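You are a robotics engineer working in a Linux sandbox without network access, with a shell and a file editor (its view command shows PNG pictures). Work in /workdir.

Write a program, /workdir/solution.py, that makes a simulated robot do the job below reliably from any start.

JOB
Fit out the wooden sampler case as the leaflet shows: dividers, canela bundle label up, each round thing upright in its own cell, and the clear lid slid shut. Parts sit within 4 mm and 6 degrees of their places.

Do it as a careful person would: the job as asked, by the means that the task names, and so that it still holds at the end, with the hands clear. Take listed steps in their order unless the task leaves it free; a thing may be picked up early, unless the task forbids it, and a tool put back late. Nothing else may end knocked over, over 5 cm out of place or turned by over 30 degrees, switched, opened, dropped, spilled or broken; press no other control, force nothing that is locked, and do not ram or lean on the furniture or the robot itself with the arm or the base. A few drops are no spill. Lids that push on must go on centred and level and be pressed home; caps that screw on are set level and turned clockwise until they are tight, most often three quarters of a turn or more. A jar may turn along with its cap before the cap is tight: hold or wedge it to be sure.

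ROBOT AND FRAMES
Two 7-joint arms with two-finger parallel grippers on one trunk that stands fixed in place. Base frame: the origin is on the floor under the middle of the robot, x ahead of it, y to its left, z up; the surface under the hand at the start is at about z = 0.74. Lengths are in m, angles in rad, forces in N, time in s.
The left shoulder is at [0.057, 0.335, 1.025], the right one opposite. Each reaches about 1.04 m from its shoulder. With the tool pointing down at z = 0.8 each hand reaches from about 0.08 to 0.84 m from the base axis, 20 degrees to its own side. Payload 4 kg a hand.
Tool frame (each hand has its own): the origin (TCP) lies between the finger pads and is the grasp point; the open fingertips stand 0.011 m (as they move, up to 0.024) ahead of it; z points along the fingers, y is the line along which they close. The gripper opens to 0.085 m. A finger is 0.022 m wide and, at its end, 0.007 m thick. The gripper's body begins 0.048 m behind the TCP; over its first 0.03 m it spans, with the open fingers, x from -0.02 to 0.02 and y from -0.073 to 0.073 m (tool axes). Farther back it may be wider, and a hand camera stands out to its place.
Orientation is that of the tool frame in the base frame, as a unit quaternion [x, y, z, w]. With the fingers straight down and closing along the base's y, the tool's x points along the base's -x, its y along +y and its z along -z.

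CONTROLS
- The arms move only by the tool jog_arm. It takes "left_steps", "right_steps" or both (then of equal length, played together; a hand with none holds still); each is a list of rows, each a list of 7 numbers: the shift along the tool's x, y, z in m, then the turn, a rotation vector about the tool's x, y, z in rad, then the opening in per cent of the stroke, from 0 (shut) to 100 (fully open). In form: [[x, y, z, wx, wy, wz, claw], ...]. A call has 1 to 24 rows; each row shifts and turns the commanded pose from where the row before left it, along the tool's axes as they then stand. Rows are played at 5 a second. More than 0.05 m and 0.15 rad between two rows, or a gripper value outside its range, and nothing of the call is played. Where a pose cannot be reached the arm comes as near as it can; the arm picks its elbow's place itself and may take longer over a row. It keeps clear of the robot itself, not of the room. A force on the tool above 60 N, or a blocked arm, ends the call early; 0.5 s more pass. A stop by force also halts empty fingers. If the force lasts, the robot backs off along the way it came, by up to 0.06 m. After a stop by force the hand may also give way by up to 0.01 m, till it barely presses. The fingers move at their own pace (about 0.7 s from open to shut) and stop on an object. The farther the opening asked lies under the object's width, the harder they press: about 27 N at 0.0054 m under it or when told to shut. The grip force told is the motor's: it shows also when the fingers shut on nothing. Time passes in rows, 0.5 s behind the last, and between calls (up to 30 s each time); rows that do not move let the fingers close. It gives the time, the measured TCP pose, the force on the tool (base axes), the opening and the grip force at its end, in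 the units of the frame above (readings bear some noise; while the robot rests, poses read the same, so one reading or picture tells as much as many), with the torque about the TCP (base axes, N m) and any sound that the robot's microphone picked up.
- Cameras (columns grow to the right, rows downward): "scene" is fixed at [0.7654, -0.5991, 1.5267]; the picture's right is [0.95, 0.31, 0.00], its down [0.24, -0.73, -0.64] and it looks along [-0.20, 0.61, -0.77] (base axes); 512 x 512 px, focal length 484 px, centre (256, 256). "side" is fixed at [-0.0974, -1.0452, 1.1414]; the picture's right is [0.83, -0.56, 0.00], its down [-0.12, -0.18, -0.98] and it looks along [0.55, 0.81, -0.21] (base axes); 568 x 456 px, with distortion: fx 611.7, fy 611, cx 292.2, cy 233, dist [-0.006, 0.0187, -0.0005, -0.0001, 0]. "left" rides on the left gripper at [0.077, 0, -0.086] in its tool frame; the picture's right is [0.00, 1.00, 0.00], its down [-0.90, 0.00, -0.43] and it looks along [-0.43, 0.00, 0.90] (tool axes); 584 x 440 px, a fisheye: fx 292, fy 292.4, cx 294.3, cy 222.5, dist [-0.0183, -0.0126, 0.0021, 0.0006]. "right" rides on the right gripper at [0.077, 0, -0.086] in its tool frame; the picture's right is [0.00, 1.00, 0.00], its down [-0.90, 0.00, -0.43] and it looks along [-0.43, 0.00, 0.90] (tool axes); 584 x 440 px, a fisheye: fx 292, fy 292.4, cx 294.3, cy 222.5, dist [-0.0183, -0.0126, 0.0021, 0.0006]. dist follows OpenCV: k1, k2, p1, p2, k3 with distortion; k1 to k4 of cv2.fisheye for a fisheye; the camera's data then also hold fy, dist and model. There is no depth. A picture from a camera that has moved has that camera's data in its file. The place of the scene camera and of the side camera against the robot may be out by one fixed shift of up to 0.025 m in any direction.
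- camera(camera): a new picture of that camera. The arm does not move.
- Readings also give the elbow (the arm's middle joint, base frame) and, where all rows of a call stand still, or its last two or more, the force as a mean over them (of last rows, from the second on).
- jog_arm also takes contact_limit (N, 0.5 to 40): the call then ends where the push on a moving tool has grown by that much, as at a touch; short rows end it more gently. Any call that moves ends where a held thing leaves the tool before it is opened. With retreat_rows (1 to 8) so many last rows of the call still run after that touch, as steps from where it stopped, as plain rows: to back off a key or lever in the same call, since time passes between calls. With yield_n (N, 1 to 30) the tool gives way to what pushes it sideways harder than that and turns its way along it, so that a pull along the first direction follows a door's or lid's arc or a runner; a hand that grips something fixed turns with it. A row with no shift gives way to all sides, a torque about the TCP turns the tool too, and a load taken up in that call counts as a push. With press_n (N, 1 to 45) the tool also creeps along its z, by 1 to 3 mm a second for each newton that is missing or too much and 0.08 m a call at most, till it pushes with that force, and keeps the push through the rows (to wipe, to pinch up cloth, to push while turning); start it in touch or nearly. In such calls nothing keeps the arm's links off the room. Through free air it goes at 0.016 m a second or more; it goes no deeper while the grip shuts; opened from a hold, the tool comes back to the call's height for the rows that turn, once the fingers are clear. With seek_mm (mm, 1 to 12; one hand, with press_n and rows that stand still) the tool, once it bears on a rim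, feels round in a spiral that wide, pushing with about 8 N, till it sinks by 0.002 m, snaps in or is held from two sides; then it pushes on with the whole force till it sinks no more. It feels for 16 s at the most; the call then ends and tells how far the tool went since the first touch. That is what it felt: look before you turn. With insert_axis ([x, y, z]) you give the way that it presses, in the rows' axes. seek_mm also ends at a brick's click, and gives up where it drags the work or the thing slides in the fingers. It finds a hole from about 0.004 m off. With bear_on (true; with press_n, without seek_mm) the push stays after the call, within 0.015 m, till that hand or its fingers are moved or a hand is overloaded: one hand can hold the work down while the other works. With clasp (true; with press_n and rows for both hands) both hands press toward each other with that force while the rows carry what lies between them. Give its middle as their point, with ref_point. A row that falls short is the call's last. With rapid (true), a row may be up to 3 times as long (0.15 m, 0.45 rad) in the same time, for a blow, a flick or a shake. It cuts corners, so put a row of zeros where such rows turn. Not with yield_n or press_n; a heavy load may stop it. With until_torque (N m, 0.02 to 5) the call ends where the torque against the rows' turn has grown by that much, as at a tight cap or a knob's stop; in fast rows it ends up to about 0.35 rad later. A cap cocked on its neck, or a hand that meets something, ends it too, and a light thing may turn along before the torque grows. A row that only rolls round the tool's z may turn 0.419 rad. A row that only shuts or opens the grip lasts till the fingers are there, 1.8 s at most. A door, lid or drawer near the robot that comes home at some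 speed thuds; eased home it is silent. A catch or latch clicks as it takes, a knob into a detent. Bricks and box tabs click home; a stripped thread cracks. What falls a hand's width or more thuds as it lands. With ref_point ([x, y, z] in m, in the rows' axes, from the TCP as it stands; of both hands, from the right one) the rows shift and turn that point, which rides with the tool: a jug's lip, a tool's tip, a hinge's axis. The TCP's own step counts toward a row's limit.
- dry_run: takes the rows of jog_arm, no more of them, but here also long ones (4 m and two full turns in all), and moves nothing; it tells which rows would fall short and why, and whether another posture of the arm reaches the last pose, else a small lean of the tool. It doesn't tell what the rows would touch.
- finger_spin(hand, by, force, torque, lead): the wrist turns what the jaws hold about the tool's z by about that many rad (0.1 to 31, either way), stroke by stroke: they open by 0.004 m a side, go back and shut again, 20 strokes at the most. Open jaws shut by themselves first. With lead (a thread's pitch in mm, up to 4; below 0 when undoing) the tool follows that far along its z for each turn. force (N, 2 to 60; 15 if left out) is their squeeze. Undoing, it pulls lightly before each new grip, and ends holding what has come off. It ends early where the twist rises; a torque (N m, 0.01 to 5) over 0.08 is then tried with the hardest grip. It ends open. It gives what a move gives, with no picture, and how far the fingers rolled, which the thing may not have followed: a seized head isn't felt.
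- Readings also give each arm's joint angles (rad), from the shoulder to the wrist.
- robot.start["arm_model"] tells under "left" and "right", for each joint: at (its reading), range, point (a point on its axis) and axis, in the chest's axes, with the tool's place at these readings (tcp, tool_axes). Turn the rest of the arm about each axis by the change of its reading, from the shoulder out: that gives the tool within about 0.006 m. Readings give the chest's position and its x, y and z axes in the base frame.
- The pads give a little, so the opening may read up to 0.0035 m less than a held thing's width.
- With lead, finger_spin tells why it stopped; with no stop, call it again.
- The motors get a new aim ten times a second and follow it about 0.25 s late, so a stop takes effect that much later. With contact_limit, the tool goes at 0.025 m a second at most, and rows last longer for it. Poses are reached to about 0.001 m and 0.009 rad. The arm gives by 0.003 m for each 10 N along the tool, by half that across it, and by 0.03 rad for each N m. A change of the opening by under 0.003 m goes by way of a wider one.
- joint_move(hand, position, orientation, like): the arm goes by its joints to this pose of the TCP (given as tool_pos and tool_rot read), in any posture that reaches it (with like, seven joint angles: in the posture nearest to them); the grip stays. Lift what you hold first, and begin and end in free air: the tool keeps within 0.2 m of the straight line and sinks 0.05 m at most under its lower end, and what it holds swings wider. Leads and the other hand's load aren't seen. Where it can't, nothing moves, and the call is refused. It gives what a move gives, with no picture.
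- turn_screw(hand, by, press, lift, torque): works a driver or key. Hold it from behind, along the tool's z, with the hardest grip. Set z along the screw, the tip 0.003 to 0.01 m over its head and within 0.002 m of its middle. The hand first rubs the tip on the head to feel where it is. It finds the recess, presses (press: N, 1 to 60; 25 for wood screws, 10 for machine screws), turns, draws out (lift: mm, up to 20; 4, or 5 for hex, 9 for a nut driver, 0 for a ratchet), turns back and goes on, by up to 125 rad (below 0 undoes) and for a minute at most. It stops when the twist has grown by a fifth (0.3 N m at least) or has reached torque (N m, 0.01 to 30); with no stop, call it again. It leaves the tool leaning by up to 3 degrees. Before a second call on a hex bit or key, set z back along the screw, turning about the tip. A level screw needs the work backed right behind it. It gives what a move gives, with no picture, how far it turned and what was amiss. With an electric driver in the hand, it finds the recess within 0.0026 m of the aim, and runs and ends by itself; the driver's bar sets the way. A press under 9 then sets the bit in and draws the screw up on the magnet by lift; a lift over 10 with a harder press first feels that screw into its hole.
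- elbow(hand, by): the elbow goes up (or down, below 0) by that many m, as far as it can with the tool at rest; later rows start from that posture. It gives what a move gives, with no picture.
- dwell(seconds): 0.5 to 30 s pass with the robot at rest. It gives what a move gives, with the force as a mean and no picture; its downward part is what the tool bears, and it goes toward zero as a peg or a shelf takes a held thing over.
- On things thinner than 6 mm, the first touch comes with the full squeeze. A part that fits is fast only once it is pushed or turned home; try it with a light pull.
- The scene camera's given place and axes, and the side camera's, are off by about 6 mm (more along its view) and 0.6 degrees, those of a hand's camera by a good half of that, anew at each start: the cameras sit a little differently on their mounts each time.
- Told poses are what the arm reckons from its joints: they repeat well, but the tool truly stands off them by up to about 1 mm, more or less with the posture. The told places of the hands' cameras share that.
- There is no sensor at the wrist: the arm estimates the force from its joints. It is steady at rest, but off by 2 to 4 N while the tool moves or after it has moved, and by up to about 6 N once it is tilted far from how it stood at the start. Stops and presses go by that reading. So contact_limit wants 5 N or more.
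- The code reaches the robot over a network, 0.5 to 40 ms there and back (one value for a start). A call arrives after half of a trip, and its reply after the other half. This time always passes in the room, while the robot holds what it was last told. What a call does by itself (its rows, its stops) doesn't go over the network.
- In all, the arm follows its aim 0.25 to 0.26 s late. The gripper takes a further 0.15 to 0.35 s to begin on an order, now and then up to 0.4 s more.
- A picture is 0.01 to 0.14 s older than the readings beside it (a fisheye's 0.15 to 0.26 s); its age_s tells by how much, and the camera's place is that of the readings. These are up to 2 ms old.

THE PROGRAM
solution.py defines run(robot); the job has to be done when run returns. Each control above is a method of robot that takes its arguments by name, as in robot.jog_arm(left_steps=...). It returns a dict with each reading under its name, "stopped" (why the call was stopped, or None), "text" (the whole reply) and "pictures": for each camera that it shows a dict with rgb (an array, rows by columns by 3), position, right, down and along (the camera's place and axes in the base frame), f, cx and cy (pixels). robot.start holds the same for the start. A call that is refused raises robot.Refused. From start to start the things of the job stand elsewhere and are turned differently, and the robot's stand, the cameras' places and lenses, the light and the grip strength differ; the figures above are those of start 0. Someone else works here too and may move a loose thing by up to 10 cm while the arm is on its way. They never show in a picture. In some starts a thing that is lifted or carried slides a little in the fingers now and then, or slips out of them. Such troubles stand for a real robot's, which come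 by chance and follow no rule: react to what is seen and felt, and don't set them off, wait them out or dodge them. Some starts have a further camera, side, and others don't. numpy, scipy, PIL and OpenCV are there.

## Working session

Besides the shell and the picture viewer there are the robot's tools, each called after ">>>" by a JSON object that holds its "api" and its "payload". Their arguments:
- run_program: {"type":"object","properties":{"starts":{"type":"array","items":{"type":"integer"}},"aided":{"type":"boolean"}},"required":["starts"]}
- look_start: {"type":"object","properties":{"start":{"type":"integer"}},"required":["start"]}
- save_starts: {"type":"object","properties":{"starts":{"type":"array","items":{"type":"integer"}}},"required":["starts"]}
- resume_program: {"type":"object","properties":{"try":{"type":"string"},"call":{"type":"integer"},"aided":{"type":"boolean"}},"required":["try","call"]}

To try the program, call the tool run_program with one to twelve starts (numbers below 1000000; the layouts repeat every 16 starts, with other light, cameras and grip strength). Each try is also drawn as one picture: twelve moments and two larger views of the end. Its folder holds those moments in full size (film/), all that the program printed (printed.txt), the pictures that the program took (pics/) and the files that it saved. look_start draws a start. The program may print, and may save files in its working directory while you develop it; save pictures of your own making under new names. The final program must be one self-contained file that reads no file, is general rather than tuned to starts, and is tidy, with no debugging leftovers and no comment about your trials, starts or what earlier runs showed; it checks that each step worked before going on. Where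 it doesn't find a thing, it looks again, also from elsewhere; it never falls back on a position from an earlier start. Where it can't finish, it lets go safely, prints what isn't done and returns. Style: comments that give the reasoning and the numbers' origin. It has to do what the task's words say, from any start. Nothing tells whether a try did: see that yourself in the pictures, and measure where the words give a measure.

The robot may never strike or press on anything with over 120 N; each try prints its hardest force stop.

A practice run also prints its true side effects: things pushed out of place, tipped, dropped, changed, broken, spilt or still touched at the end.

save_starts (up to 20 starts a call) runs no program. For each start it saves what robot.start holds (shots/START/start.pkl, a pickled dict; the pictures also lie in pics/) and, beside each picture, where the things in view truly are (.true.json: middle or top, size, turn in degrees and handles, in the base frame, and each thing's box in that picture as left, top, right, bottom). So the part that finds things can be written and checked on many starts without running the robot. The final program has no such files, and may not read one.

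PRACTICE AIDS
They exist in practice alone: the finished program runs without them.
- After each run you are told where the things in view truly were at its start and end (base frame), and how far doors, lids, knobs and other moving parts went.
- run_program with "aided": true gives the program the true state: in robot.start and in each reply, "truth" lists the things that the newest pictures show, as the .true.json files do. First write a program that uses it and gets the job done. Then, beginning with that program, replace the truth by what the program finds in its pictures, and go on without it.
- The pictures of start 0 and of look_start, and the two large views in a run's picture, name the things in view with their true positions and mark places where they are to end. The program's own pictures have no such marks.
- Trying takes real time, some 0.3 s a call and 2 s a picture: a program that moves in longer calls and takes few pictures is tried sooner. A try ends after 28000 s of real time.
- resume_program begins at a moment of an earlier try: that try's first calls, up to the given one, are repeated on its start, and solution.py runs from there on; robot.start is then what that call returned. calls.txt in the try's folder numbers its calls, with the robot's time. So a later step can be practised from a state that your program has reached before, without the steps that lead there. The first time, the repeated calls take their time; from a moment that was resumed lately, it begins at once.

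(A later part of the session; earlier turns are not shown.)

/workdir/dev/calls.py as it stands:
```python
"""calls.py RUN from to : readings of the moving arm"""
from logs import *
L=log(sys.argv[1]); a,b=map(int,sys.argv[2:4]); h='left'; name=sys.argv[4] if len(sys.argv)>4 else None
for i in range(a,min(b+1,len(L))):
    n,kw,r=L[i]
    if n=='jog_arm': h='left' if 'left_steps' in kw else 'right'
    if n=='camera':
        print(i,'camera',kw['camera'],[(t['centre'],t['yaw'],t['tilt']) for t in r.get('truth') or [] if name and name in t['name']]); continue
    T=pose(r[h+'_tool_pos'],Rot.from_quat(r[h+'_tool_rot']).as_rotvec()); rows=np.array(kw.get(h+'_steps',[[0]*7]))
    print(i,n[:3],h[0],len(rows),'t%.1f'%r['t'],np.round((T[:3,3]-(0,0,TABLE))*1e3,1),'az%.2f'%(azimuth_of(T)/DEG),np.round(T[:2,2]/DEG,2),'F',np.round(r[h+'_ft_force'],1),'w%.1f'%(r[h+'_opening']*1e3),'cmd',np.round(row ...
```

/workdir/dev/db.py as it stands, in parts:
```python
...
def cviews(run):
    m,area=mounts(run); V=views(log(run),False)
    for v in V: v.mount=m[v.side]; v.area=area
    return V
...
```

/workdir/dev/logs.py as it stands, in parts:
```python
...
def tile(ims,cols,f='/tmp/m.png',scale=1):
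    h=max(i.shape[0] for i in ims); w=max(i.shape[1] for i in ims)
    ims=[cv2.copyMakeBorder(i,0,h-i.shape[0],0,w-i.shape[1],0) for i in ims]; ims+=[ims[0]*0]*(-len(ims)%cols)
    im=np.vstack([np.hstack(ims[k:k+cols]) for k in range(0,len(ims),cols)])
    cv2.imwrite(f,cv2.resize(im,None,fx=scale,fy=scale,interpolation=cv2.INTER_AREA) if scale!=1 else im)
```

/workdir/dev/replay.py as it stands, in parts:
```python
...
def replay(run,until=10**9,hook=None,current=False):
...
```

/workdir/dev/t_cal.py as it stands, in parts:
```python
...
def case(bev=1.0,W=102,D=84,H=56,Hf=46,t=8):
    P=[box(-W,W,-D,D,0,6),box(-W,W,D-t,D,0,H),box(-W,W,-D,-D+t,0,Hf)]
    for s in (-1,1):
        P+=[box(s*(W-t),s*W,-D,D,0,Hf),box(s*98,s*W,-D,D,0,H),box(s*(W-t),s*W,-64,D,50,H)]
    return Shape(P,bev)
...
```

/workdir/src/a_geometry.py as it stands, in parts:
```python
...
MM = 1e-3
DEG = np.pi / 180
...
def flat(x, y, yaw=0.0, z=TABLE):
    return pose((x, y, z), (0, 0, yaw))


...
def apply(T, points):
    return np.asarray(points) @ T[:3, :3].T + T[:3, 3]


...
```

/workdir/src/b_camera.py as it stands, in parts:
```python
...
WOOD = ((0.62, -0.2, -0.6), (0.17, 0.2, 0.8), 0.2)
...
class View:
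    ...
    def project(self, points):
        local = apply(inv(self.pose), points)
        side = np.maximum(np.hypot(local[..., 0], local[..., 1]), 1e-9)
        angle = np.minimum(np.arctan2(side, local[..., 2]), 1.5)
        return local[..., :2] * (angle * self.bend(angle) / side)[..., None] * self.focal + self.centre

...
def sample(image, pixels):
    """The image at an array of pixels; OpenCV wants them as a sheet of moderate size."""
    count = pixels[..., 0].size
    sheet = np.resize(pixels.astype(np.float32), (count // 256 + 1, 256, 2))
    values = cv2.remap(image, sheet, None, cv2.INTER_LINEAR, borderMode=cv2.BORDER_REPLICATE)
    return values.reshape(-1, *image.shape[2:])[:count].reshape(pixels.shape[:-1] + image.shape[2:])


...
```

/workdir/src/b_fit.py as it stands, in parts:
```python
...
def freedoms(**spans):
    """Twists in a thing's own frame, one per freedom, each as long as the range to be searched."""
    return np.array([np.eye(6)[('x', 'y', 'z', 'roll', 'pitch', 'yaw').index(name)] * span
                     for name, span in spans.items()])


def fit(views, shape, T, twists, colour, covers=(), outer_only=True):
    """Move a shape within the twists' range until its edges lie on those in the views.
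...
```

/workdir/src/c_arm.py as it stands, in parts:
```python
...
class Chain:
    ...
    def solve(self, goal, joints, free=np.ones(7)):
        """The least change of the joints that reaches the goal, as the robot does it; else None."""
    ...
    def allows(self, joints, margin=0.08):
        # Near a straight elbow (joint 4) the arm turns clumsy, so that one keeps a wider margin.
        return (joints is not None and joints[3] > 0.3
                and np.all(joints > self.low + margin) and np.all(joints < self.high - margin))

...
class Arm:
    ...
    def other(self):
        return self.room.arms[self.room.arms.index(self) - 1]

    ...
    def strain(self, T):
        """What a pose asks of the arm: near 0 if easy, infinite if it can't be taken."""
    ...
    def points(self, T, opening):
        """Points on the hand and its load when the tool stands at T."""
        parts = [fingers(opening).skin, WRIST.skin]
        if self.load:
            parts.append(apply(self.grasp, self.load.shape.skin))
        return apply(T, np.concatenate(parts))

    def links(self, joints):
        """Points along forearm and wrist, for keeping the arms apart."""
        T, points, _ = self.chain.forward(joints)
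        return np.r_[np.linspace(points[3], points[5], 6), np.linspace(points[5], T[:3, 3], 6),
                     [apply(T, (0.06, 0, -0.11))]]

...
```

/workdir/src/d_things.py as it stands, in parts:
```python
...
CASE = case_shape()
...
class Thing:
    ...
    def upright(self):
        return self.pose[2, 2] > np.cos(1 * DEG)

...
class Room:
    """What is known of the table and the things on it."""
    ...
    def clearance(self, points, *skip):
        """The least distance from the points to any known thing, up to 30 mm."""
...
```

```bash
cd /workdir && ls runs | tail -14; ls runs/021*79*/ ; cat runs/021*79*/printed.txt | head -50; head -60 runs/021*79*/notes.txt; cat dev/logs.py dev/replay.py dev/rec.py dev/build.py
```

```text
017_start39
018_start64
018_start71
018_start76
019_start64
019_start76
020_start64
020_start76
021_start66
021_start67
021_start70
021_start72
021_start77
021_start79
calls.txt
film
film.png
log.pkl
notes.txt
pics
printed.txt
solution.py
case [[0.97, 0.7], [0.97, 0.77]]
misfit 0.051
Setback: no free way for the right arm. 47
Not in place: canela bundle, plain long divider, slotted long divider, left short divider, right short divider, copal tin, mirra tin, rosa tin, champa tub, clay burner, pino tub, lid.
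calls 160 t 312.6
 26 watch    case         0.966 d[ -0.3   0.5   0.0   0.0   0.0  -0.2] err[ -0.4  -1.3   0.0] yaw   -0 tilt 0/0
 29 watch    case         0.970 d[ -0.0   0.6   0.0   0.0   0.0   0.2] err[ -0.4  -0.7   0.0] yaw   -0 tilt 0/0
 32 watch    canela bundl 0.839 d[  0.7   1.0   0.0   0.0   0.0  -0.0] err[  1.6  -0.5   0.0] yaw    0 tilt 0/0
 36 bias     canela bundl 0.715 d[  0.1   0.0  -1.0   0.0   0.0   0.0] err[  1.6  -0.7  -1.0] yaw    0 tilt 0/0
 39 watch    case         0.977 d[ -0.5  -0.7   0.0   0.0   0.0  -0.0] err[ -0.8  -1.3   0.0] yaw   -0 tilt 0/0
 39 load0.73 canela bundl 0.734 d[  0.1   0.0  -0.1  -0.0   0.0  -0.0] err[  2.3  -0.6  -0.1] yaw   -0 tilt 0/0
 41 watch    case         0.921 d[  0.3   0.1   0.0   0.0   0.0   0.1] err[ -0.5  -1.2   0.0] yaw   -0 tilt 0/0
 41 load0.74 canela bundl 0.735 d[  0.1   0.0   0.0  -0.0   0.0  -0.0] err[  2.6  -0.5  -0.3] yaw   -0 tilt 0/0
 46 SETBACK no free way for the right arm
 53 watch    case         0.997 d[  0.4   2.5   0.0   0.0   0.0   0.0] err[  0.4  -0.6   0.0] yaw   -0 tilt 0/0
 53 still    canela bundl 0.990 d[ -2.3 -14.2   0.0   0.0   0.0   0.3] err[  0.4  -0.9   0.0] yaw    0 tilt 0/0
 59 watch    case         0.998 d[  0.2   0.1   0.0   0.0   0.0   0.0] err[  0.6  -0.5   0.0] yaw    0 tilt 0/0
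 59 still    canela bundl 0.990 d[ -2.1 -12.1   0.0   0.0   0.0  -0.1] err[  0.4  -0.9   0.0] yaw    0 tilt 0/0
 66 watch    case         0.999 d[ -0.2  -0.2   0.0   0.0   0.0   0.0] err[  0.5  -0.7   0.0] yaw    0 tilt 0/0
 66 still    canela bundl 0.990 d[ -1.8 -10.3   0.0   0.0   0.0   0.2] err[ -0.2  -0.6   0.0] yaw    0 tilt 0/0
 72 watch    case         0.998 d[ -0.1   0.7   0.0   0.0   0.0  -0.3] err[  0.3  -0.1   0.0] yaw   -0 tilt 0/0
 72 still    canela bundl 0.990 d[ -1.8 -10.1   0.0   0.0   0.0  -0.0] err[ -0.1   0.3   0.0] yaw    0 tilt 0/0
 79 watch    case         0.998 d[ -0.1   0.2   0.0   0.0   0.0   0.2] err[  0.3   0.1   0.0] yaw   -0 tilt 0/0
 79 still    canela bundl 1.000 d[ -1.9  -9.4   0.0   0.0   0.0  -0.0] err[ -0.1   0.3   0.0] yaw    0 tilt 0/0
 88 watch    case         0.998 d[  0.4  -0.5   0.0   0.0   0.0   0.1] err[  0.6  -0.4   0.0] yaw    0 tilt 0/0
 88 still    canela bundl 1.000 d[ -1.8  -9.3   0.0   0.0   0.0  -0.1] err[  0.3  -0.2   0.0] yaw    0 tilt 0/0
 94 watch    case         0.998 d[ -0.0  -0.3   0.0   0.0   0.0   0.1] err[  0.6  -0.7   0.0] yaw    0 tilt 0/0
 94 still    canela bundl 1.000 d[ -1.7  -9.0   0.0   0.0   0.0   0.0] err[  0.3  -0.2   0.0] yaw    0 tilt 0/0
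101 watch    case         0.998 d[ -0.2   0.4   0.0   0.0   0.0  -0.1] err[  0.4  -0.3   0.0] yaw   -0 tilt 0/0
101 still    canela bundl 1.000 d[ -1.8  -9.1   0.0   0.0   0.0  -0.0] err[  0.0   0.1   0.0] yaw    0 tilt 0/0
107 watch    case         0.997 d[  0.3   0.0   0.0   0.0   0.0   0.0] err[  0.7  -0.3   0.0] yaw    0 tilt 0/0
107 still    canela bundl 1.000 d[ -1.7  -8.5   0.0   0.0   0.0   0.0] err[  0.7  -0.3   0.0] yaw    0 tilt 0/0
116 watch    case         0.997 d[ -0.1  -0.3   0.0   0.0   0.0  -0.1] err[  0.6  -0.6   0.0] yaw   -0 tilt 0/0
116 still    canela bundl 1.000 d[ -1.9  -9.2   0.0   0.0   0.0   0.0] err[  0.2  -0.3   0.0] yaw    0 tilt 0/0
123 watch    case         0.996 d[  0.4  -0.4   0.0   0.0   0.0   0.1] err[  0.9  -0.9   0.0] yaw    0 tilt 0/0
123 still    canela bundl 0.990 d[ -1.9  -9.4   0.0   0.0   0.0  -0.1] err[  0.5  -0.9   0.0] yaw    0 tilt 0/0
133 watch    case         0.998 d[ -0.1   0.3   0.0   0.0   0.0  -0.0] err[  0.9  -0.6   0.0] yaw    0 tilt 0/0
133 still    canela bundl 1.000 d[ -1.9  -9.2   0.0   0.0   0.0   0.1] err[  0.4  -0.3   0.0] yaw    0 tilt 0/0
143 watch    case         0.998 d[ -0.3   0.2   0.0   0.0   0.0  -0.0] err[  0.5  -0.4   0.0] yaw   -0 tilt 0/0
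143 still    canela bundl 0.990 d[ -1.9  -9.6   0.0   0.0   0.0  -0.0] err[  0.1  -0.5   0.0] yaw    0 tilt 0/0
151 watch    case         0.997 d[ -0.2  -0.4   0.0   0.0   0.0   0.0] err[  0.3  -0.8   0.0] yaw    0 tilt 0/0
151 still    canela bundl 0.980 d[ -1.9  -9.7   0.0   0.0   0.0   0.0] err[ -0.1  -1.0   0.0] yaw    0 tilt 0/0
import sys,glob,pickle
sys.path.insert(0,'/workdir/dev')
import numpy as np, cv2
from fake import lib
from scipy.spatial.transform import Rotation as Rot
np.set_printoptions(precision=3,suppress=True,linewidth=170)
G=lib(); globals().update({k:v for k,v in G.items() if not k.startswith('__')})
def log(d):
    L=pickle.load(open((d if '/' in d else glob.glob(f'/workdir/runs/{d}*')[0])+'/log.pkl','rb'))
    for _,_,out in L:
        for p in out.get('pictures',{}).values():
            if p['rgb'].ndim<3: p['rgb']=cv2.imdecode(p['rgb'],1)
    return L
class A0:
    def __init__(s): s.mount=np.zeros(6)
ARMS={'right':A0(),'left':A0()}
def views(L,start=True):
    """[(call number, side, View)] with .truth and .opening"""
    out=[]; st=None
    for a in ARMS.values(): a.mount=np.zeros(6)
    for i,(n,kw,r) in enumerate(L):
        if 'left_tool_pos' in r: st=r
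        for h,p in r.get('pictures',{}).items():
            if h in('left','right') and (start or i):
                v=View(p,pose(st[h+'_tool_pos'],Rot.from_quat(st[h+'_tool_rot']).as_rotvec()),ARMS[h].mount,fingers(st[h+'_opening']+MM)); v.opening=st[h+'_opening']; v.truth=r.get('truth'); v.side=h; v.n=i
                out.append(v)
    return out
def truths(L):
    T={}
    for n,kw,r in L:
        k=0
        for t in r.get('truth') or []:
            T.setdefault(t['name'],[]).append(t)
    return T
def bgr(v,g=0.7): return np.clip(255*(v.rgb[...,::-1]/255)**g,0,255).astype(np.uint8)
def dots(im,v,shape,T,scale=1,col=(255,0,255),covers=()):
    o=Outline(v,shape,T,covers)
    for p in o.pixels: cv2.circle(im,tuple(np.int32(((p+.5)*scale-.5)*16)),10,col,-1,cv2.LINE_AA,4)
def tile(ims,cols,f='/tmp/m.png',scale=1):
    h=max(i.shape[0] for i in ims); w=max(i.shape[1] for i in ims)
    ims=[cv2.copyMakeBorder(i,0,h-i.shape[0],0,w-i.shape[1],0) for i in ims]; ims+=[ims[0]*0]*(-len(ims)%cols)
    im=np.vstack([np.hstack(ims[k:k+cols]) for k in range(0,len(ims),cols)])
    cv2.imwrite(f,cv2.resize(im,None,fx=scale,fy=scale,interpolation=cv2.INTER_AREA) if scale!=1 else im)
"""Feeds a logged try's replies to the code that ran it (or to the present source)."""
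from logs import *
class End(BaseException): pass
class Replay:
    class Refused(Exception): pass
    def __init__(s,L,until=10**9): s.L=L; s.start=L[0][2]; s.log=L[:1]; s.until=until; s.t=0
    def __getattr__(s,name):
        def call(**kw):
            i=len(s.log)
            if i>=len(s.L) or i>s.until: raise End('end of log')
            if s.L[i][0]!=name: raise End(f'diverged at {i}: {name} vs {s.L[i][0]}')
            s.log.append(s.L[i]); return s.L[i][2]
        return call
def replay(run,until=10**9,hook=None,current=False):
    import os
    d=glob.glob(f'/workdir/runs/{run}*')[0]; os.chdir('/tmp')
    if current: g=lib('/workdir/dev/notes.py'); g['_run']=g['run']
    else: g={'__name__':'sol'}; exec(compile(open(d+'/solution.py').read(),d+'/solution.py','exec'),g)
    g['REC']=r=Replay(log(d),until)
    if hook: hook(g)
    try: g['_run'](r)
    except End as e: print(e)
    except g["Setback"] as e: print("Setback",e)
    return g
import pickle, traceback
np.set_printoptions(precision=3, suppress=True, linewidth=170)
class Rec:
    def __init__(s, robot):
        s.r=robot; s.start=robot.start; s.Refused=robot.Refused; s.log=[('start',None,robot.start)]; s.t=0
    def __getattr__(s,name):
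        def call(**kw):
            out=getattr(s.r,name)(**kw); s.log.append((name,kw,out)); s.t=out.get('t',s.t); return out
        return call
_run=run
def run(robot):
    global REC
    REC=Rec(robot)
    try: _run(REC)
    except Exception: print(traceback.format_exc()[-700:])
    finally:
        for _,_,out in REC.log:
            for p in out.get('pictures',{}).values(): p['rgb']=cv2.imencode('.png',np.asarray(p['rgb']))[1]
        pickle.dump(REC.log,open('log.pkl','wb'))
        print('calls',len(REC.log),'t',REC.t)
"""build.py [main.py]: concatenates src/*.py (+ a dev main and the recorder) into solution.py"""
import sys,glob
final=len(sys.argv)<2
s=''.join(open(f).read() for f in sorted(glob.glob('/workdir/src/*.py')))
if not final:
    for f in sys.argv[1:]: s+='\n\n'+open(f).read()
    s+='\n\n'+open('/workdir/dev/rec.py').read()
open('/workdir/solution.py','w').write(s)
```

```bash
cd /workdir/dev && cat > /tmp/r79.py <<'EOF'
import sys; sys.path.insert(0,'/workdir/dev')
from replay import *
def hook(g):
    Arm=g['Arm']; orig=Arm.passable
    def passable(s,poses,opening):
        ok=orig(s,poses,opening)
        if len(g['REC'].log)>=45 and len(g['REC'].log)<=47:
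            j=s.joints; why='?'; others=s.other.links(s.other.joints)
            for i,T in enumerate(poses):
                j=s.chain.solve(T,j)
                if not s.chain.allows(j,margin=0.02): why='joints %s'%(None if j is None else np.round(j,2)); break
                l=s.links(j)
                if np.linalg.norm(l[:,None]-others,axis=2).min()<.16: why='other'; break
                c=s.room.clearance(s.points(T,opening),s.load)
                if c<.006: why='clear %.1f'%(c*1e3); break
            print(len(g['REC'].log),ok,len(poses),i,why,np.round(s.aim[:3,3],3),round(g['azimuth_of'](s.aim)/DEG),'->',np.round(poses[-1][:3,3],3),round(g['azimuth_of'](poses[-1])/DEG),s.strain(poses[-1]),s.chain.upright(poses[-1]))
        return ok
    Arm.passable=passable
g=replay('021_start79',until=48,hook=hook)
a=g['JOB'].right; print(a.chain.low,a.chain.high,a.joints); print(g['JOB'].room.case.pose)
EOF
python3 /tmp/r79.py; python3 calls.py 021_start79 42 60
```

```text
case [[0.97, 0.7], [0.97, 0.77]]
misfit 0.051
45 False 17 12 joints [ 0.61  1.27  0.    0.3  -0.    1.57 -0.76] [0.617 0.09  0.829] 74 -> [0.649 0.081 0.818] -16 inf [ 0.607  1.288  0.     0.33   0.     1.523 -0.887]
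45 False 40 20 joints [ 0.54  1.25 -0.49  0.41  0.46  1.53  3.12] [0.617 0.09  0.829] 74 -> [0.649 0.081 0.818] -16 inf [ 0.607  1.288  0.     0.33   0.     1.523 -0.887]
45 False 20 3 joints [ 0.59  1.29 -0.17  0.26  0.16  1.59  0.66] [0.617 0.09  0.829] 74 -> [0.649 0.081 0.818] -16 inf [ 0.607  1.288  0.     0.33   0.     1.523 -0.887]
45 False 43 3 joints [ 0.59  1.29 -0.17  0.26  0.16  1.59  0.66] [0.617 0.09  0.829] 74 -> [0.649 0.081 0.818] -16 inf [ 0.607  1.288  0.     0.33   0.     1.523 -0.887]
45 False 20 17 joints [ 0.61  1.29  0.05  0.27 -0.05  1.59 -0.88] [0.617 0.09  0.829] 74 -> [0.649 0.081 0.818] -16 inf [ 0.607  1.288  0.     0.33   0.     1.523 -0.887]
45 False 43 20 joints [ 0.53  1.21 -0.52  0.53  0.49  1.47  3.06] [0.617 0.09  0.829] 74 -> [0.649 0.081 0.818] -16 inf [ 0.607  1.288  0.     0.33   0.     1.523 -0.887]
45 False 35 32 joints [ 0.64  1.28  0.23  0.28 -0.22  1.59 -0.85] [0.617 0.09  0.829] 74 -> [0.649 0.081 0.818] -16 inf [ 0.607  1.288  0.     0.33   0.     1.523 -0.887]
45 False 58 31 joints [-0.21  0.82 -0.96  1.76  0.8   1.    3.05] [0.617 0.09  0.829] 74 -> [0.649 0.081 0.818] -16 inf [ 0.607  1.288  0.     0.33   0.     1.523 -0.887]
47 False 16 12 joints [ 0.63  1.28  0.16  0.28 -0.15  1.59 -0.82] [0.617 0.09  0.854] 74 -> [0.649 0.081 0.818] -16 inf [ 0.607  1.288  0.     0.33   0.     1.523 -0.887]
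47 False 39 19 joints [ 0.57  1.23 -0.33  0.4   0.31  1.53  3.15] [0.617 0.09  0.854] 74 -> [0.649 0.081 0.818] -16 inf [ 0.607  1.288  0.     0.33   0.     1.523 -0.887]
47 False 19 2 joints [ 0.61  1.29 -0.01  0.26  0.01  1.59  0.68] [0.617 0.09  0.854] 74 -> [0.649 0.081 0.818] -16 inf [ 0.607  1.288  0.     0.33   0.     1.523 -0.887]
47 False 42 2 joints [ 0.61  1.29 -0.01  0.26  0.01  1.59  0.68] [0.617 0.09  0.854] 74 -> [0.649 0.081 0.818] -16 inf [ 0.607  1.288  0.     0.33   0.     1.523 -0.887]
47 False 19 16 joints [ 0.63  1.28  0.2   0.27 -0.19  1.59 -0.86] [0.617 0.09  0.854] 74 -> [0.649 0.081 0.818] -16 inf [ 0.607  1.288  0.     0.33   0.     1.523 -0.887]
47 False 42 19 joints [ 0.57  1.18 -0.36  0.51  0.34  1.49  3.11] [0.617 0.09  0.854] 74 -> [0.649 0.081 0.818] -16 inf [ 0.607  1.288  0.     0.33   0.     1.523 -0.887]
47 False 34 31 joints [ 0.65  1.28  0.37  0.28 -0.35  1.6  -0.83] [0.617 0.09  0.854] 74 -> [0.649 0.081 0.818] -16 inf [ 0.607  1.288  0.     0.33   0.     1.523 -0.887]
47 False 57 29 joints [-0.12  0.71 -0.77  1.75  0.6   0.93  3.08] [0.617 0.09  0.854] 74 -> [0.649 0.081 0.818] -16 inf [ 0.607  1.288  0.     0.33   0.     1.523 -0.887]
Setback: no free way for the right arm. 47
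47 True 19 18 ? [0.617 0.09  0.854] 74 -> [ 0.36 -0.56  1.05] 0 0.2718256068092131 [-0.658  0.176  0.     1.65   0.     1.315  0.658]
end of log
[-3.054 -2.199 -3.054  0.035 -3.054 -2.042 -3.054] [3.054 2.199 3.054 2.531 3.054 2.042 3.054] [-0.26   0.176  0.476  1.665 -0.079  1.316  0.749]
[[ 0.276 -0.961  0.     0.659]
 [ 0.961  0.276  0.     0.078]
 [ 0.     0.     1.     0.74 ]
 [ 0.     0.     0.     1.   ]]
42 jog r 9 t78.8 [617.3  90.   43.6] az73.99 [ 0.05 -0.25] F [-1.3  1.  -0.5] w28.8 cmd [ 0.  -0.  26.2]  
43 jog r 1 t80.0 [617.3  90.2  43.9] az73.99 [ 0.05 -0.25] F [-0.4 -0.8 -0.7] w31.2 cmd [0. 0. 0.]  
44 jog r 8 t82.1 [617.4  90.2  89.2] az73.99 [ 0.05 -0.25] F [ 0.7 -0.2 -0.9] w31.2 cmd [ -0.1   0.  -45.7]  
45 jog r 3 t83.7 [617.6  90.2 114.5] az73.99 [ 0.07 -0.09] F [-0.9  1.   0.1] w31.2 cmd [ -0.   0. -25.]  
46 joi r 1 t84.8 [617.2  89.8 114.3] az73.99 [ 0.07 -0.09] F [-1.7  0.5 -0.3] w31.2 cmd [0. 0. 0.]  
47 jog r 21 t90.5 [ 359.7 -559.8  310.4] az0.00 [ 0.   -0.34] F [-0.3 -0.7  0.9] w31.2 cmd [-568.   319.9 -195.3]  
48 jog l 15 t94.0 [617.4  90.2  93.7] az-16.10 [-0.03 -0.23] F [ 0.7 -1.4 -0.7] w0.0 cmd [251.9 259.  216.1]  
49 jog l 19 t97.7 [617.4  90.1  64.7] az-16.10 [-0.03 -0.23] F [ 1.1 -0.6  0.7] w0.0 cmd [-0.  -0.  35.5] stopped in row 16 (left hand): the force on the tool changed by as much as was asked; the commanded pose now lies on the row's line, as far along as the tool got 
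50 jog l 10 t100.2 [603.6  94.4  64.7] az-16.10 [ 0.08 -0.24] F [ 1.2 -0.1  2.1] w0.0 cmd [-15.   0.  -0.]  
51 jog l 6 t101.9 [603.9  94.4  89.1] az-16.10 [ 0.08 -0.24] F [ 3.2  0.4 -0.7] w0.0 cmd [  0.    0.1 -24.6]  
52 jog l 8 t104.0 [536.7 132.2 194.3] az-30.02 [-0.16  0.28] F [ 0.9  0.9 -1.1] w85.3 cmd [ -75.6  -11.2 -104.8]  
53 camera left []
54 jog l 8 t106.9 [614.5  89.4  94.1] az-15.74 [0.02 0.11] F [1.1 0.4 0.1] w0.0 cmd [88.2  7.2 99.8]  
55 jog l 19 t110.8 [614.3  89.   64.8] az-15.74 [0.02 0.11] F [-0.1  1.2  1.3] w0.0 cmd [ 0.   0.  35.9] stopped in row 17 (left hand): the force on the tool changed by as much as was asked; the commanded pose now lies on the row's line, as far along as the tool got 
56 jog l 10 t113.3 [601.8  94.9  65. ] az-15.74 [0.02 0.11] F [ 1.7 -0.2 -0.1] w0.0 cmd [-14.2  -2.4   0. ]  
57 jog l 6 t115.0 [601.7  94.8  89.7] az-15.74 [0.02 0.11] F [ 0.6 -0.2  0.4] w0.0 cmd [ -0.   -0.  -24.5]  
58 jog l 8 t117.2 [534.4 133.6 194. ] az-30.02 [-0.11  0.03] F [1.  1.  1.3] w85.3 cmd [ -76.3  -11.9 -104.7]  
59 camera left []
60 jog l 8 t120.2 [612.3  89.5  94.2] az-16.33 [-0.24 -0.08] F [0.1 1.1 1.8] w0.0 cmd [88.6  7.2 99.7]  
```

View /workdir/runs/021_start79/film.png

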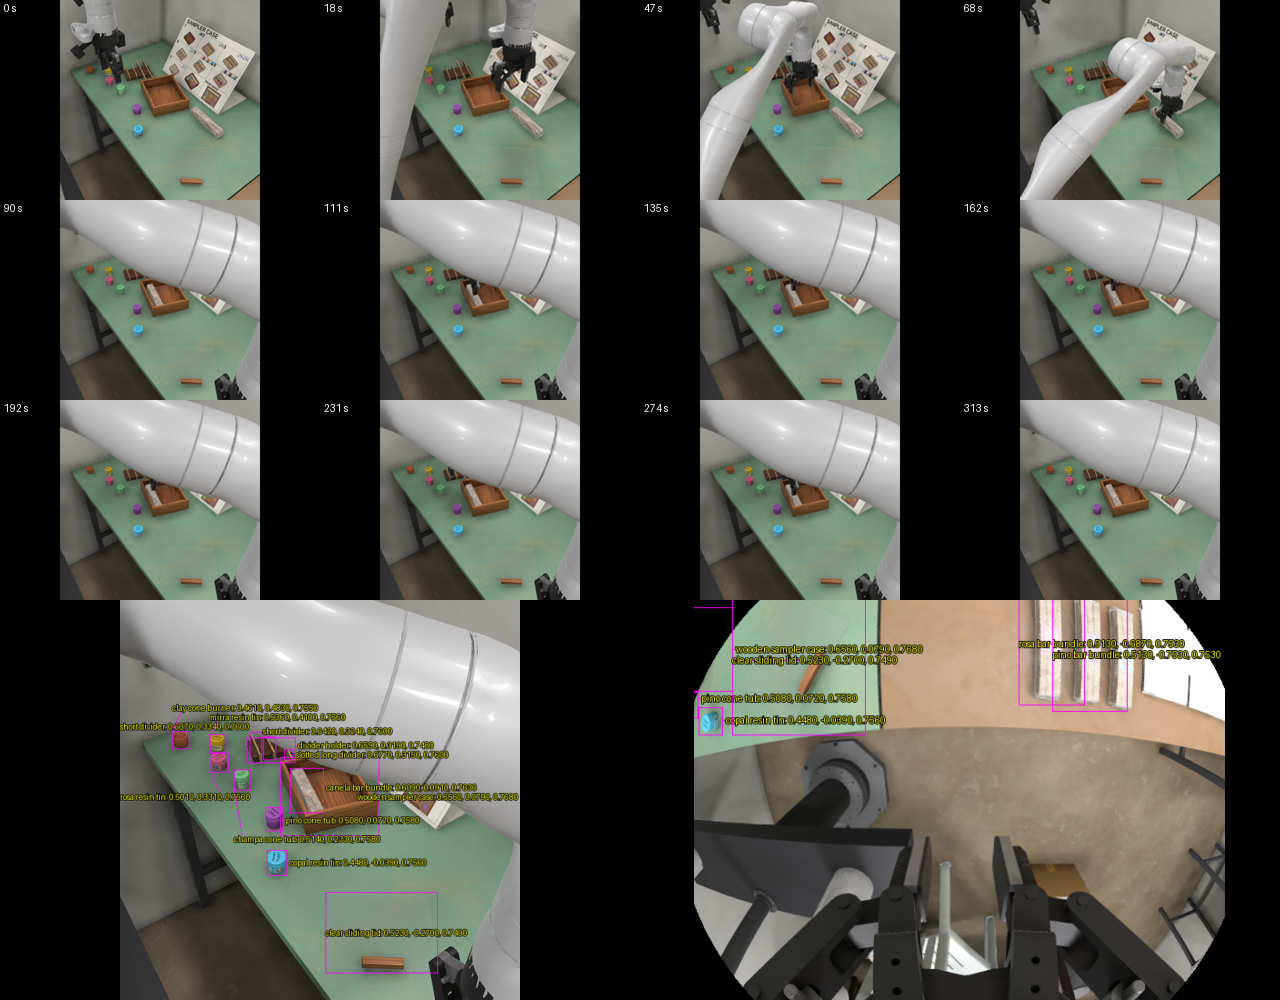

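```bash
cd /workdir/dev && cat t_bundle.py | head -40; grep -h "canela" ../runs/01[5-9]*/notes.txt ../runs/02*/notes.txt | grep -E "watch|==|bias" | head -70
```

```text
from replay import *
def hook(g):
    w=g['Job'].watch
    def watch(s,thing,view):
        if thing is s.room.bundle:
            t=[t for t in g['truth_now']() if 'canela' in t['name']][0]
            look=Room().bundle.look
            for shape in (thing.look,look):
                T,a=fit([view],shape,thing.pose,thing.slack(.008,.07),thing.colour,s.room.solids(thing,s.room.walls,s.room.lid))
                print(np.round((T[:2,3]-t['centre'][:2])@T[:2,:2]*1e3,1),'%.2f'%a,end=' | ')
            print(len(g['REC'].log)-1)
        return w(s,thing,view)
    g['Job'].watch=watch
for r,u in(('018_start71',63),('018_start76',58),('018_start64',60),('016_start54',60),('016_start55',60),('016_start60',70)): replay(r,hook=hook,until=u)
 26 watch    canela bundl 0.936 d[ -1.6   0.5   0.0   0.0   0.0   0.2] err[  0.0  -1.2   0.0] yaw   -0 tilt 0
 31 bias     canela bundl 0.871 d[ -1.9   0.0  -0.2   0.0   0.0   0.0] err[ -1.1  -0.3  -0.2] yaw   -0 tilt 0
 66 watch    canela bundl 0.900 d[  2.0  -0.1   0.0   0.0   0.0  -1.0] err[ -1.6  -0.3   0.0] yaw    0 tilt 0
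 71 bias     canela bundl 0.900 d[ -0.1  -0.0  -0.6   0.0   0.0   0.0] err[ -1.5  -0.1  -0.1] yaw    0 tilt 0
 89 watch    canela bundl 0.875 d[  3.4   0.4   0.0   0.0   0.0   0.0] err[  2.6   0.5   0.0] yaw    0 tilt 0
    == canela bundl off [-0.9  0.1  0. ] tilt 0 t 165
 28 watch    canela bundl 0.906 d[  1.7  -0.3   0.0   0.0   0.0  -0.2] err[ -0.2  -0.1   0.0] yaw    0 tilt 0
 34 bias     canela bundl 0.929 d[ -0.3   0.0  -0.3   0.0   0.0   0.0] err[ -0.8  -0.1  -0.9] yaw   -1 tilt 0
 54 watch    canela bundl 0.862 d[  4.1  -0.8   0.0   0.0   0.0  -0.1] err[  2.4   0.4   0.0] yaw   -0 tilt 0
    == canela bundl off [-1.2  1.   0. ] tilt 0 t 99
 28 watch    canela bundl 0.894 d[  0.7  -0.1   0.0   0.0   0.0  -0.2] err[ -0.0  -0.5   0.0] yaw   -0 tilt 0
 36 bias     canela bundl 0.962 d[ -0.5  -0.0  -0.5   0.0   0.0   0.0] err[ -0.5  -0.1  -1.0] yaw    0 tilt 0
 54 watch    canela bundl 0.523 d[  2.6  -1.3   0.0   0.0   0.0   0.0] err[  3.0  -0.5   0.0] yaw   -0 tilt 0
    == canela bundl off [-0.1 -0.9  0. ] tilt 0 t 96
 30 watch    canela bundl 0.918 d[  2.7  -0.4   0.0   0.0   0.0  -0.2] err[  0.1  -0.4   0.0] yaw    0 tilt 0
 35 bias     canela bundl 0.888 d[ -0.2  -0.0  -0.9   0.0   0.0   0.0] err[ -0.7   0.6  -1.2] yaw    0 tilt 0
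 30 watch    canela bundl 0.903 d[  5.1  -0.4   0.0   0.0   0.0  -0.0] err[  1.9   0.0   0.0] yaw   -0 tilt 0
 35 bias     canela bundl 0.928 d[ -2.4   0.0  -0.4   0.0   0.0   0.0] err[ -0.2  -0.2  -0.5] yaw   -0 tilt 0
 29 watch    canela bundl 0.909 d[  0.2  -0.0   0.0   0.0   0.0  -0.2] err[ -0.7   0.8   0.0] yaw    0 tilt 0
 35 bias     canela bundl 0.724 d[ -0.5   0.0  -2.1   0.0   0.0   0.0] err[ -1.3   0.3  -2.3] yaw    0 tilt 0
 30 watch    canela bundl 0.904 d[ -0.4   0.4   0.0   0.0   0.0  -0.4] err[ -0.7   0.4   0.0] yaw   -0 tilt 0/0
 35 bias     canela bundl 0.951 d[ -0.5   0.0   0.8   0.0   0.0   0.0] err[ -1.1  -0.4  -0.2] yaw   -0 tilt 3/3
 54 watch    canela bundl 0.854 d[ -1.6  -0.7   0.0   0.0   0.0   0.2] err[ -2.2  -0.3   0.0] yaw   -0 tilt 0/0
    == canela bundl off [ 0.9 -0.6  0. ] tilt 0 t 98
466 watch    canela bundl 0.803 d[  4.9   3.4   0.0   0.0   0.0  -0.1] err[  3.2   0.7   0.0] yaw    1 tilt 0/0
 30 watch    canela bundl 0.918 d[  1.2   0.8   0.0   0.0   0.0  -0.3] err[ -0.6   0.8   0.0] yaw    0 tilt 0/0
 37 bias     canela bundl 0.979 d[ -0.4   0.0  -1.3   0.0   0.0   0.0] err[ -1.1   0.4  -1.3] yaw   -0 tilt 0/0
 62 watch    canela bundl 0.866 d[ -3.6  -0.9   0.0   0.0   0.0  -0.2] err[ -3.1   1.1   0.0] yaw   -0 tilt 0/0
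 31 watch    canela bundl 0.909 d[  0.8  -0.6   0.0   0.0   0.0  -0.0] err[ -0.3   0.1   0.0] yaw   -0 tilt 0/0
 35 bias     canela bundl 0.972 d[ -0.8   0.0  -0.7   0.0   0.0   0.0] err[ -1.4   0.8  -0.7] yaw   -0 tilt 0/0
 53 watch    canela bundl 0.546 d[  2.8  -0.4   0.0   0.0   0.0  -0.0] err[  3.0  -0.6   0.0] yaw   -0 tilt 0/0
    == canela bundl off [-0.3  0.1  0. ] tilt 0 t 97
 31 watch    canela bundl 0.866 d[  1.5   0.3   0.0   0.0   0.0  -0.5] err[  0.7   0.5   0.0] yaw   -0 tilt 0/0
 35 bias     canela bundl 0.900 d[ -0.4   0.0   1.7   0.0   0.0   0.0] err[  0.4  -0.3   0.7] yaw   -0 tilt 2/3
 52 watch    canela bundl 0.982 d[ -0.3  -0.2   0.0   0.0   0.0   0.1] err[ -0.1  -0.8   0.0] yaw   -0 tilt 0/0
    == canela bundl off [0.5 0.7 0. ] tilt 0 t 94
 31 watch    canela bundl 0.953 d[  0.7  -0.7   0.0   0.0   0.0  -0.2] err[  0.9   0.3   0.0] yaw   -0 tilt 0/0
 36 bias     canela bundl 0.905 d[  0.1   0.0  -1.0   0.0   0.0   0.0] err[  1.0   0.3  -1.0] yaw   -0 tilt 0/0
 57 watch    canela bundl 0.603 d[  0.6  -1.1   0.0   0.0   0.0  -0.1] err[ -0.1  -0.1   0.0] yaw   -0 tilt 0/0
    == canela bundl off [ 0.8 -1.   0. ] tilt 0 t 99
 31 watch    canela bundl 0.884 d[  1.4   0.2   0.0   0.0   0.0  -0.4] err[  0.6   0.5   0.0] yaw   -0 tilt 0/0
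 35 bias     canela bundl 0.875 d[ -0.4   0.0   1.4   0.0   0.0   0.0] err[  0.1  -0.2   0.4] yaw   -0 tilt 2/3
 52 watch    canela bundl 0.982 d[ -1.1  -0.3   0.0   0.0   0.0   0.3] err[  0.2  -0.9   0.0] yaw   -0 tilt 0/0
    == canela bundl off [-0.7  0.2  0. ] tilt 0 t 96
248 watch    canela bundl 0.898 d[  0.5   1.6   0.0   0.0   0.0  -0.1] err[ -0.2   0.6   0.0] yaw    0 tilt 0/0
 31 watch    canela bundl 0.946 d[  0.6  -0.8   0.0   0.0   0.0  -0.2] err[  0.7  -0.0   0.0] yaw   -0 tilt 0/0
 36 bias     canela bundl 0.810 d[ -0.2  -0.0  -0.1   0.0   0.0   0.0] err[  0.2   0.7  -0.1] yaw   -0 tilt 0/0
 51 watch    canela bundl 0.579 d[ -0.8  -0.3   0.0   0.0   0.0  -0.1] err[  0.6   0.8   0.0] yaw   -0 tilt 0/0
    == canela bundl off [-1.4 -0.9  0. ] tilt 0 t 94
253 watch    canela bundl 0.900 d[ -0.5   1.1   0.0   0.0   0.0   0.1] err[ -0.0   1.7   0.0] yaw   -1 tilt 0/0
 55 watch    canela bundl 0.888 d[  0.6   0.2   0.0   0.0   0.0   0.1] err[  2.6  -0.5   0.0] yaw   -0 tilt 0/0
 61 bias     canela bundl 0.750 d[  0.6   0.0  -0.9   0.0   0.0   0.0] err[  2.3   0.2  -0.9] yaw   -1 tilt 0/0
 79 watch    canela bundl 0.878 d[ -3.5  -0.0   0.0   0.0   0.0   0.4] err[ -1.9  -0.6  -0.0] yaw    1 tilt 0/0
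 81 watch    canela bundl 0.919 d[  1.7   0.1   0.0   0.0   0.0  -0.1] err[ -0.5  -0.4  -0.0] yaw    0 tilt 0/0
    == canela bundl off [ 1.9  0.1 -0. ] tilt 0 t 140
282 watch    canela bundl 0.876 d[ -1.8   0.0   0.0   0.0   0.0  -0.1] err[ -1.6   0.2  -0.0] yaw    0 tilt 0/0
284 watch    canela bundl 0.945 d[  1.7  -0.0   0.0   0.0   0.0   0.0] err[  0.9   0.4  -0.0] yaw    0 tilt 0/0
 31 watch    canela bundl 0.808 d[  0.6  -0.2   0.0   0.0   0.0  -0.0] err[  3.2   0.4   0.0] yaw   -0 tilt 0/0
 35 bias     canela bundl 0.675 d[  0.0   0.0  -1.1   0.0   0.0   0.0] err[  3.1   0.3  -1.1] yaw   -0 tilt 0/0
 52 watch    canela bundl 0.877 d[ -3.1  -0.0   0.0   0.0   0.0  -0.1] err[ -0.2   1.0   0.0] yaw   -0 tilt 0/0
 54 watch    canela bundl 0.921 d[ -0.2  -0.1   0.0   0.0   0.0  -0.1] err[ -0.1   0.7   0.0] yaw   -0 tilt 0/0
    == canela bundl off [3.  0.3 0. ] tilt 0 t 113
241 watch    canela bundl 0.912 d[ -0.9   0.2   0.0   0.0   0.0   0.0] err[ -0.5   1.1   0.0] yaw   -0 tilt 0/0
243 watch    canela bundl 0.970 d[  0.7  -0.0   0.0   0.0   0.0   0.0] err[  0.5   0.9   0.0] yaw    0 tilt 0/0
 74 watch    canela bundl 0.908 d[  1.0   0.8   0.0   0.0   0.0  -0.3] err[  0.6  -0.9   0.0] yaw    0 tilt 0/0
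 78 bias     canela bundl 0.856 d[ -0.3  -0.0  -0.5   0.0   0.0   0.0] err[  0.7  -0.3  -0.5] yaw    0 tilt 0/0
 96 watch    canela bundl 0.965 d[ -1.0   0.4   0.0   0.0   0.0   0.1] err[ -0.3  -0.7   0.0] yaw   -0 tilt 0/0
    == canela bundl off [0.7 0.2 0. ] tilt 0 t 193
295 watch    canela bundl 0.902 d[ -0.4  -0.6   0.0   0.0   0.0   0.1] err[ -0.3  -0.1   0.0] yaw   -0 tilt 0/0
 68 watch    canela bundl 0.865 d[  1.0   1.4   0.0   0.0   0.0   0.4] err[  2.4  -0.1   0.0] yaw    1 tilt 0/0
```

```bash
cd /workdir/dev && cat > /tmp/ribs.py <<'EOF'
import sys; sys.path.insert(0,'/workdir/dev')
from db import *
V={v.n:v for v in cviews('021_start79')}
print(list(V))
v=V[53]; t=[t for t in v.truth if 'sampler' in t['name']][0]; print(t)
print([t for t in v.truth if 'canela' in t['name']][0])
C=flat(.6565,.0787,74*DEG)
ims=[]
for n,z in((53,27),(26,27)):
    v=V[n]; room=Room(); C=fit([v],CASE,flat(.658,.078,74*DEG),freedoms(x=.008,y=.008,yaw=.05),WOOD,(),False)[0]
    xs,ys=np.meshgrid(np.arange(-110,110,.25),np.arange(90,-40,-.25))
    P=apply(C,np.dstack([xs,ys,0*xs+z])*MM)
    im=np.clip(255*(sample(v.rgb,v.project(P))[...,::-1]/255)**.5,0,255).astype(np.uint8).copy()
    for x in(-93,-90,-87.5,87.5,90,93): cv2.line(im,(int((x+110)*4),0),(int((x+110)*4),40),(0,255,255),1)
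    ims.append(im)
tile(ims,1)
EOF
python3 /tmp/ribs.py
```

```text
[1, 2, 7, 13, 18, 24, 26, 29, 32, 36, 39, 41, 53, 59, 66, 72, 79, 88, 94, 101, 107, 116, 123, 133, 143, 151]
{'name': 'wooden sampler case', 'centre': [0.656, 0.079, 0.768], 'size': [0.204, 0.168, 0.056], 'yaw': 74.0, 'tilt': 0, 'foot_top_z': [0.74, 0.796]}
{'name': 'canela bar bundle', 'centre': [0.613, 0.089, 0.763], 'size': [0.029, 0.175, 0.034], 'yaw': 164.0, 'tilt': 0, 'foot_top_z': [0.746, 0.78]}
```

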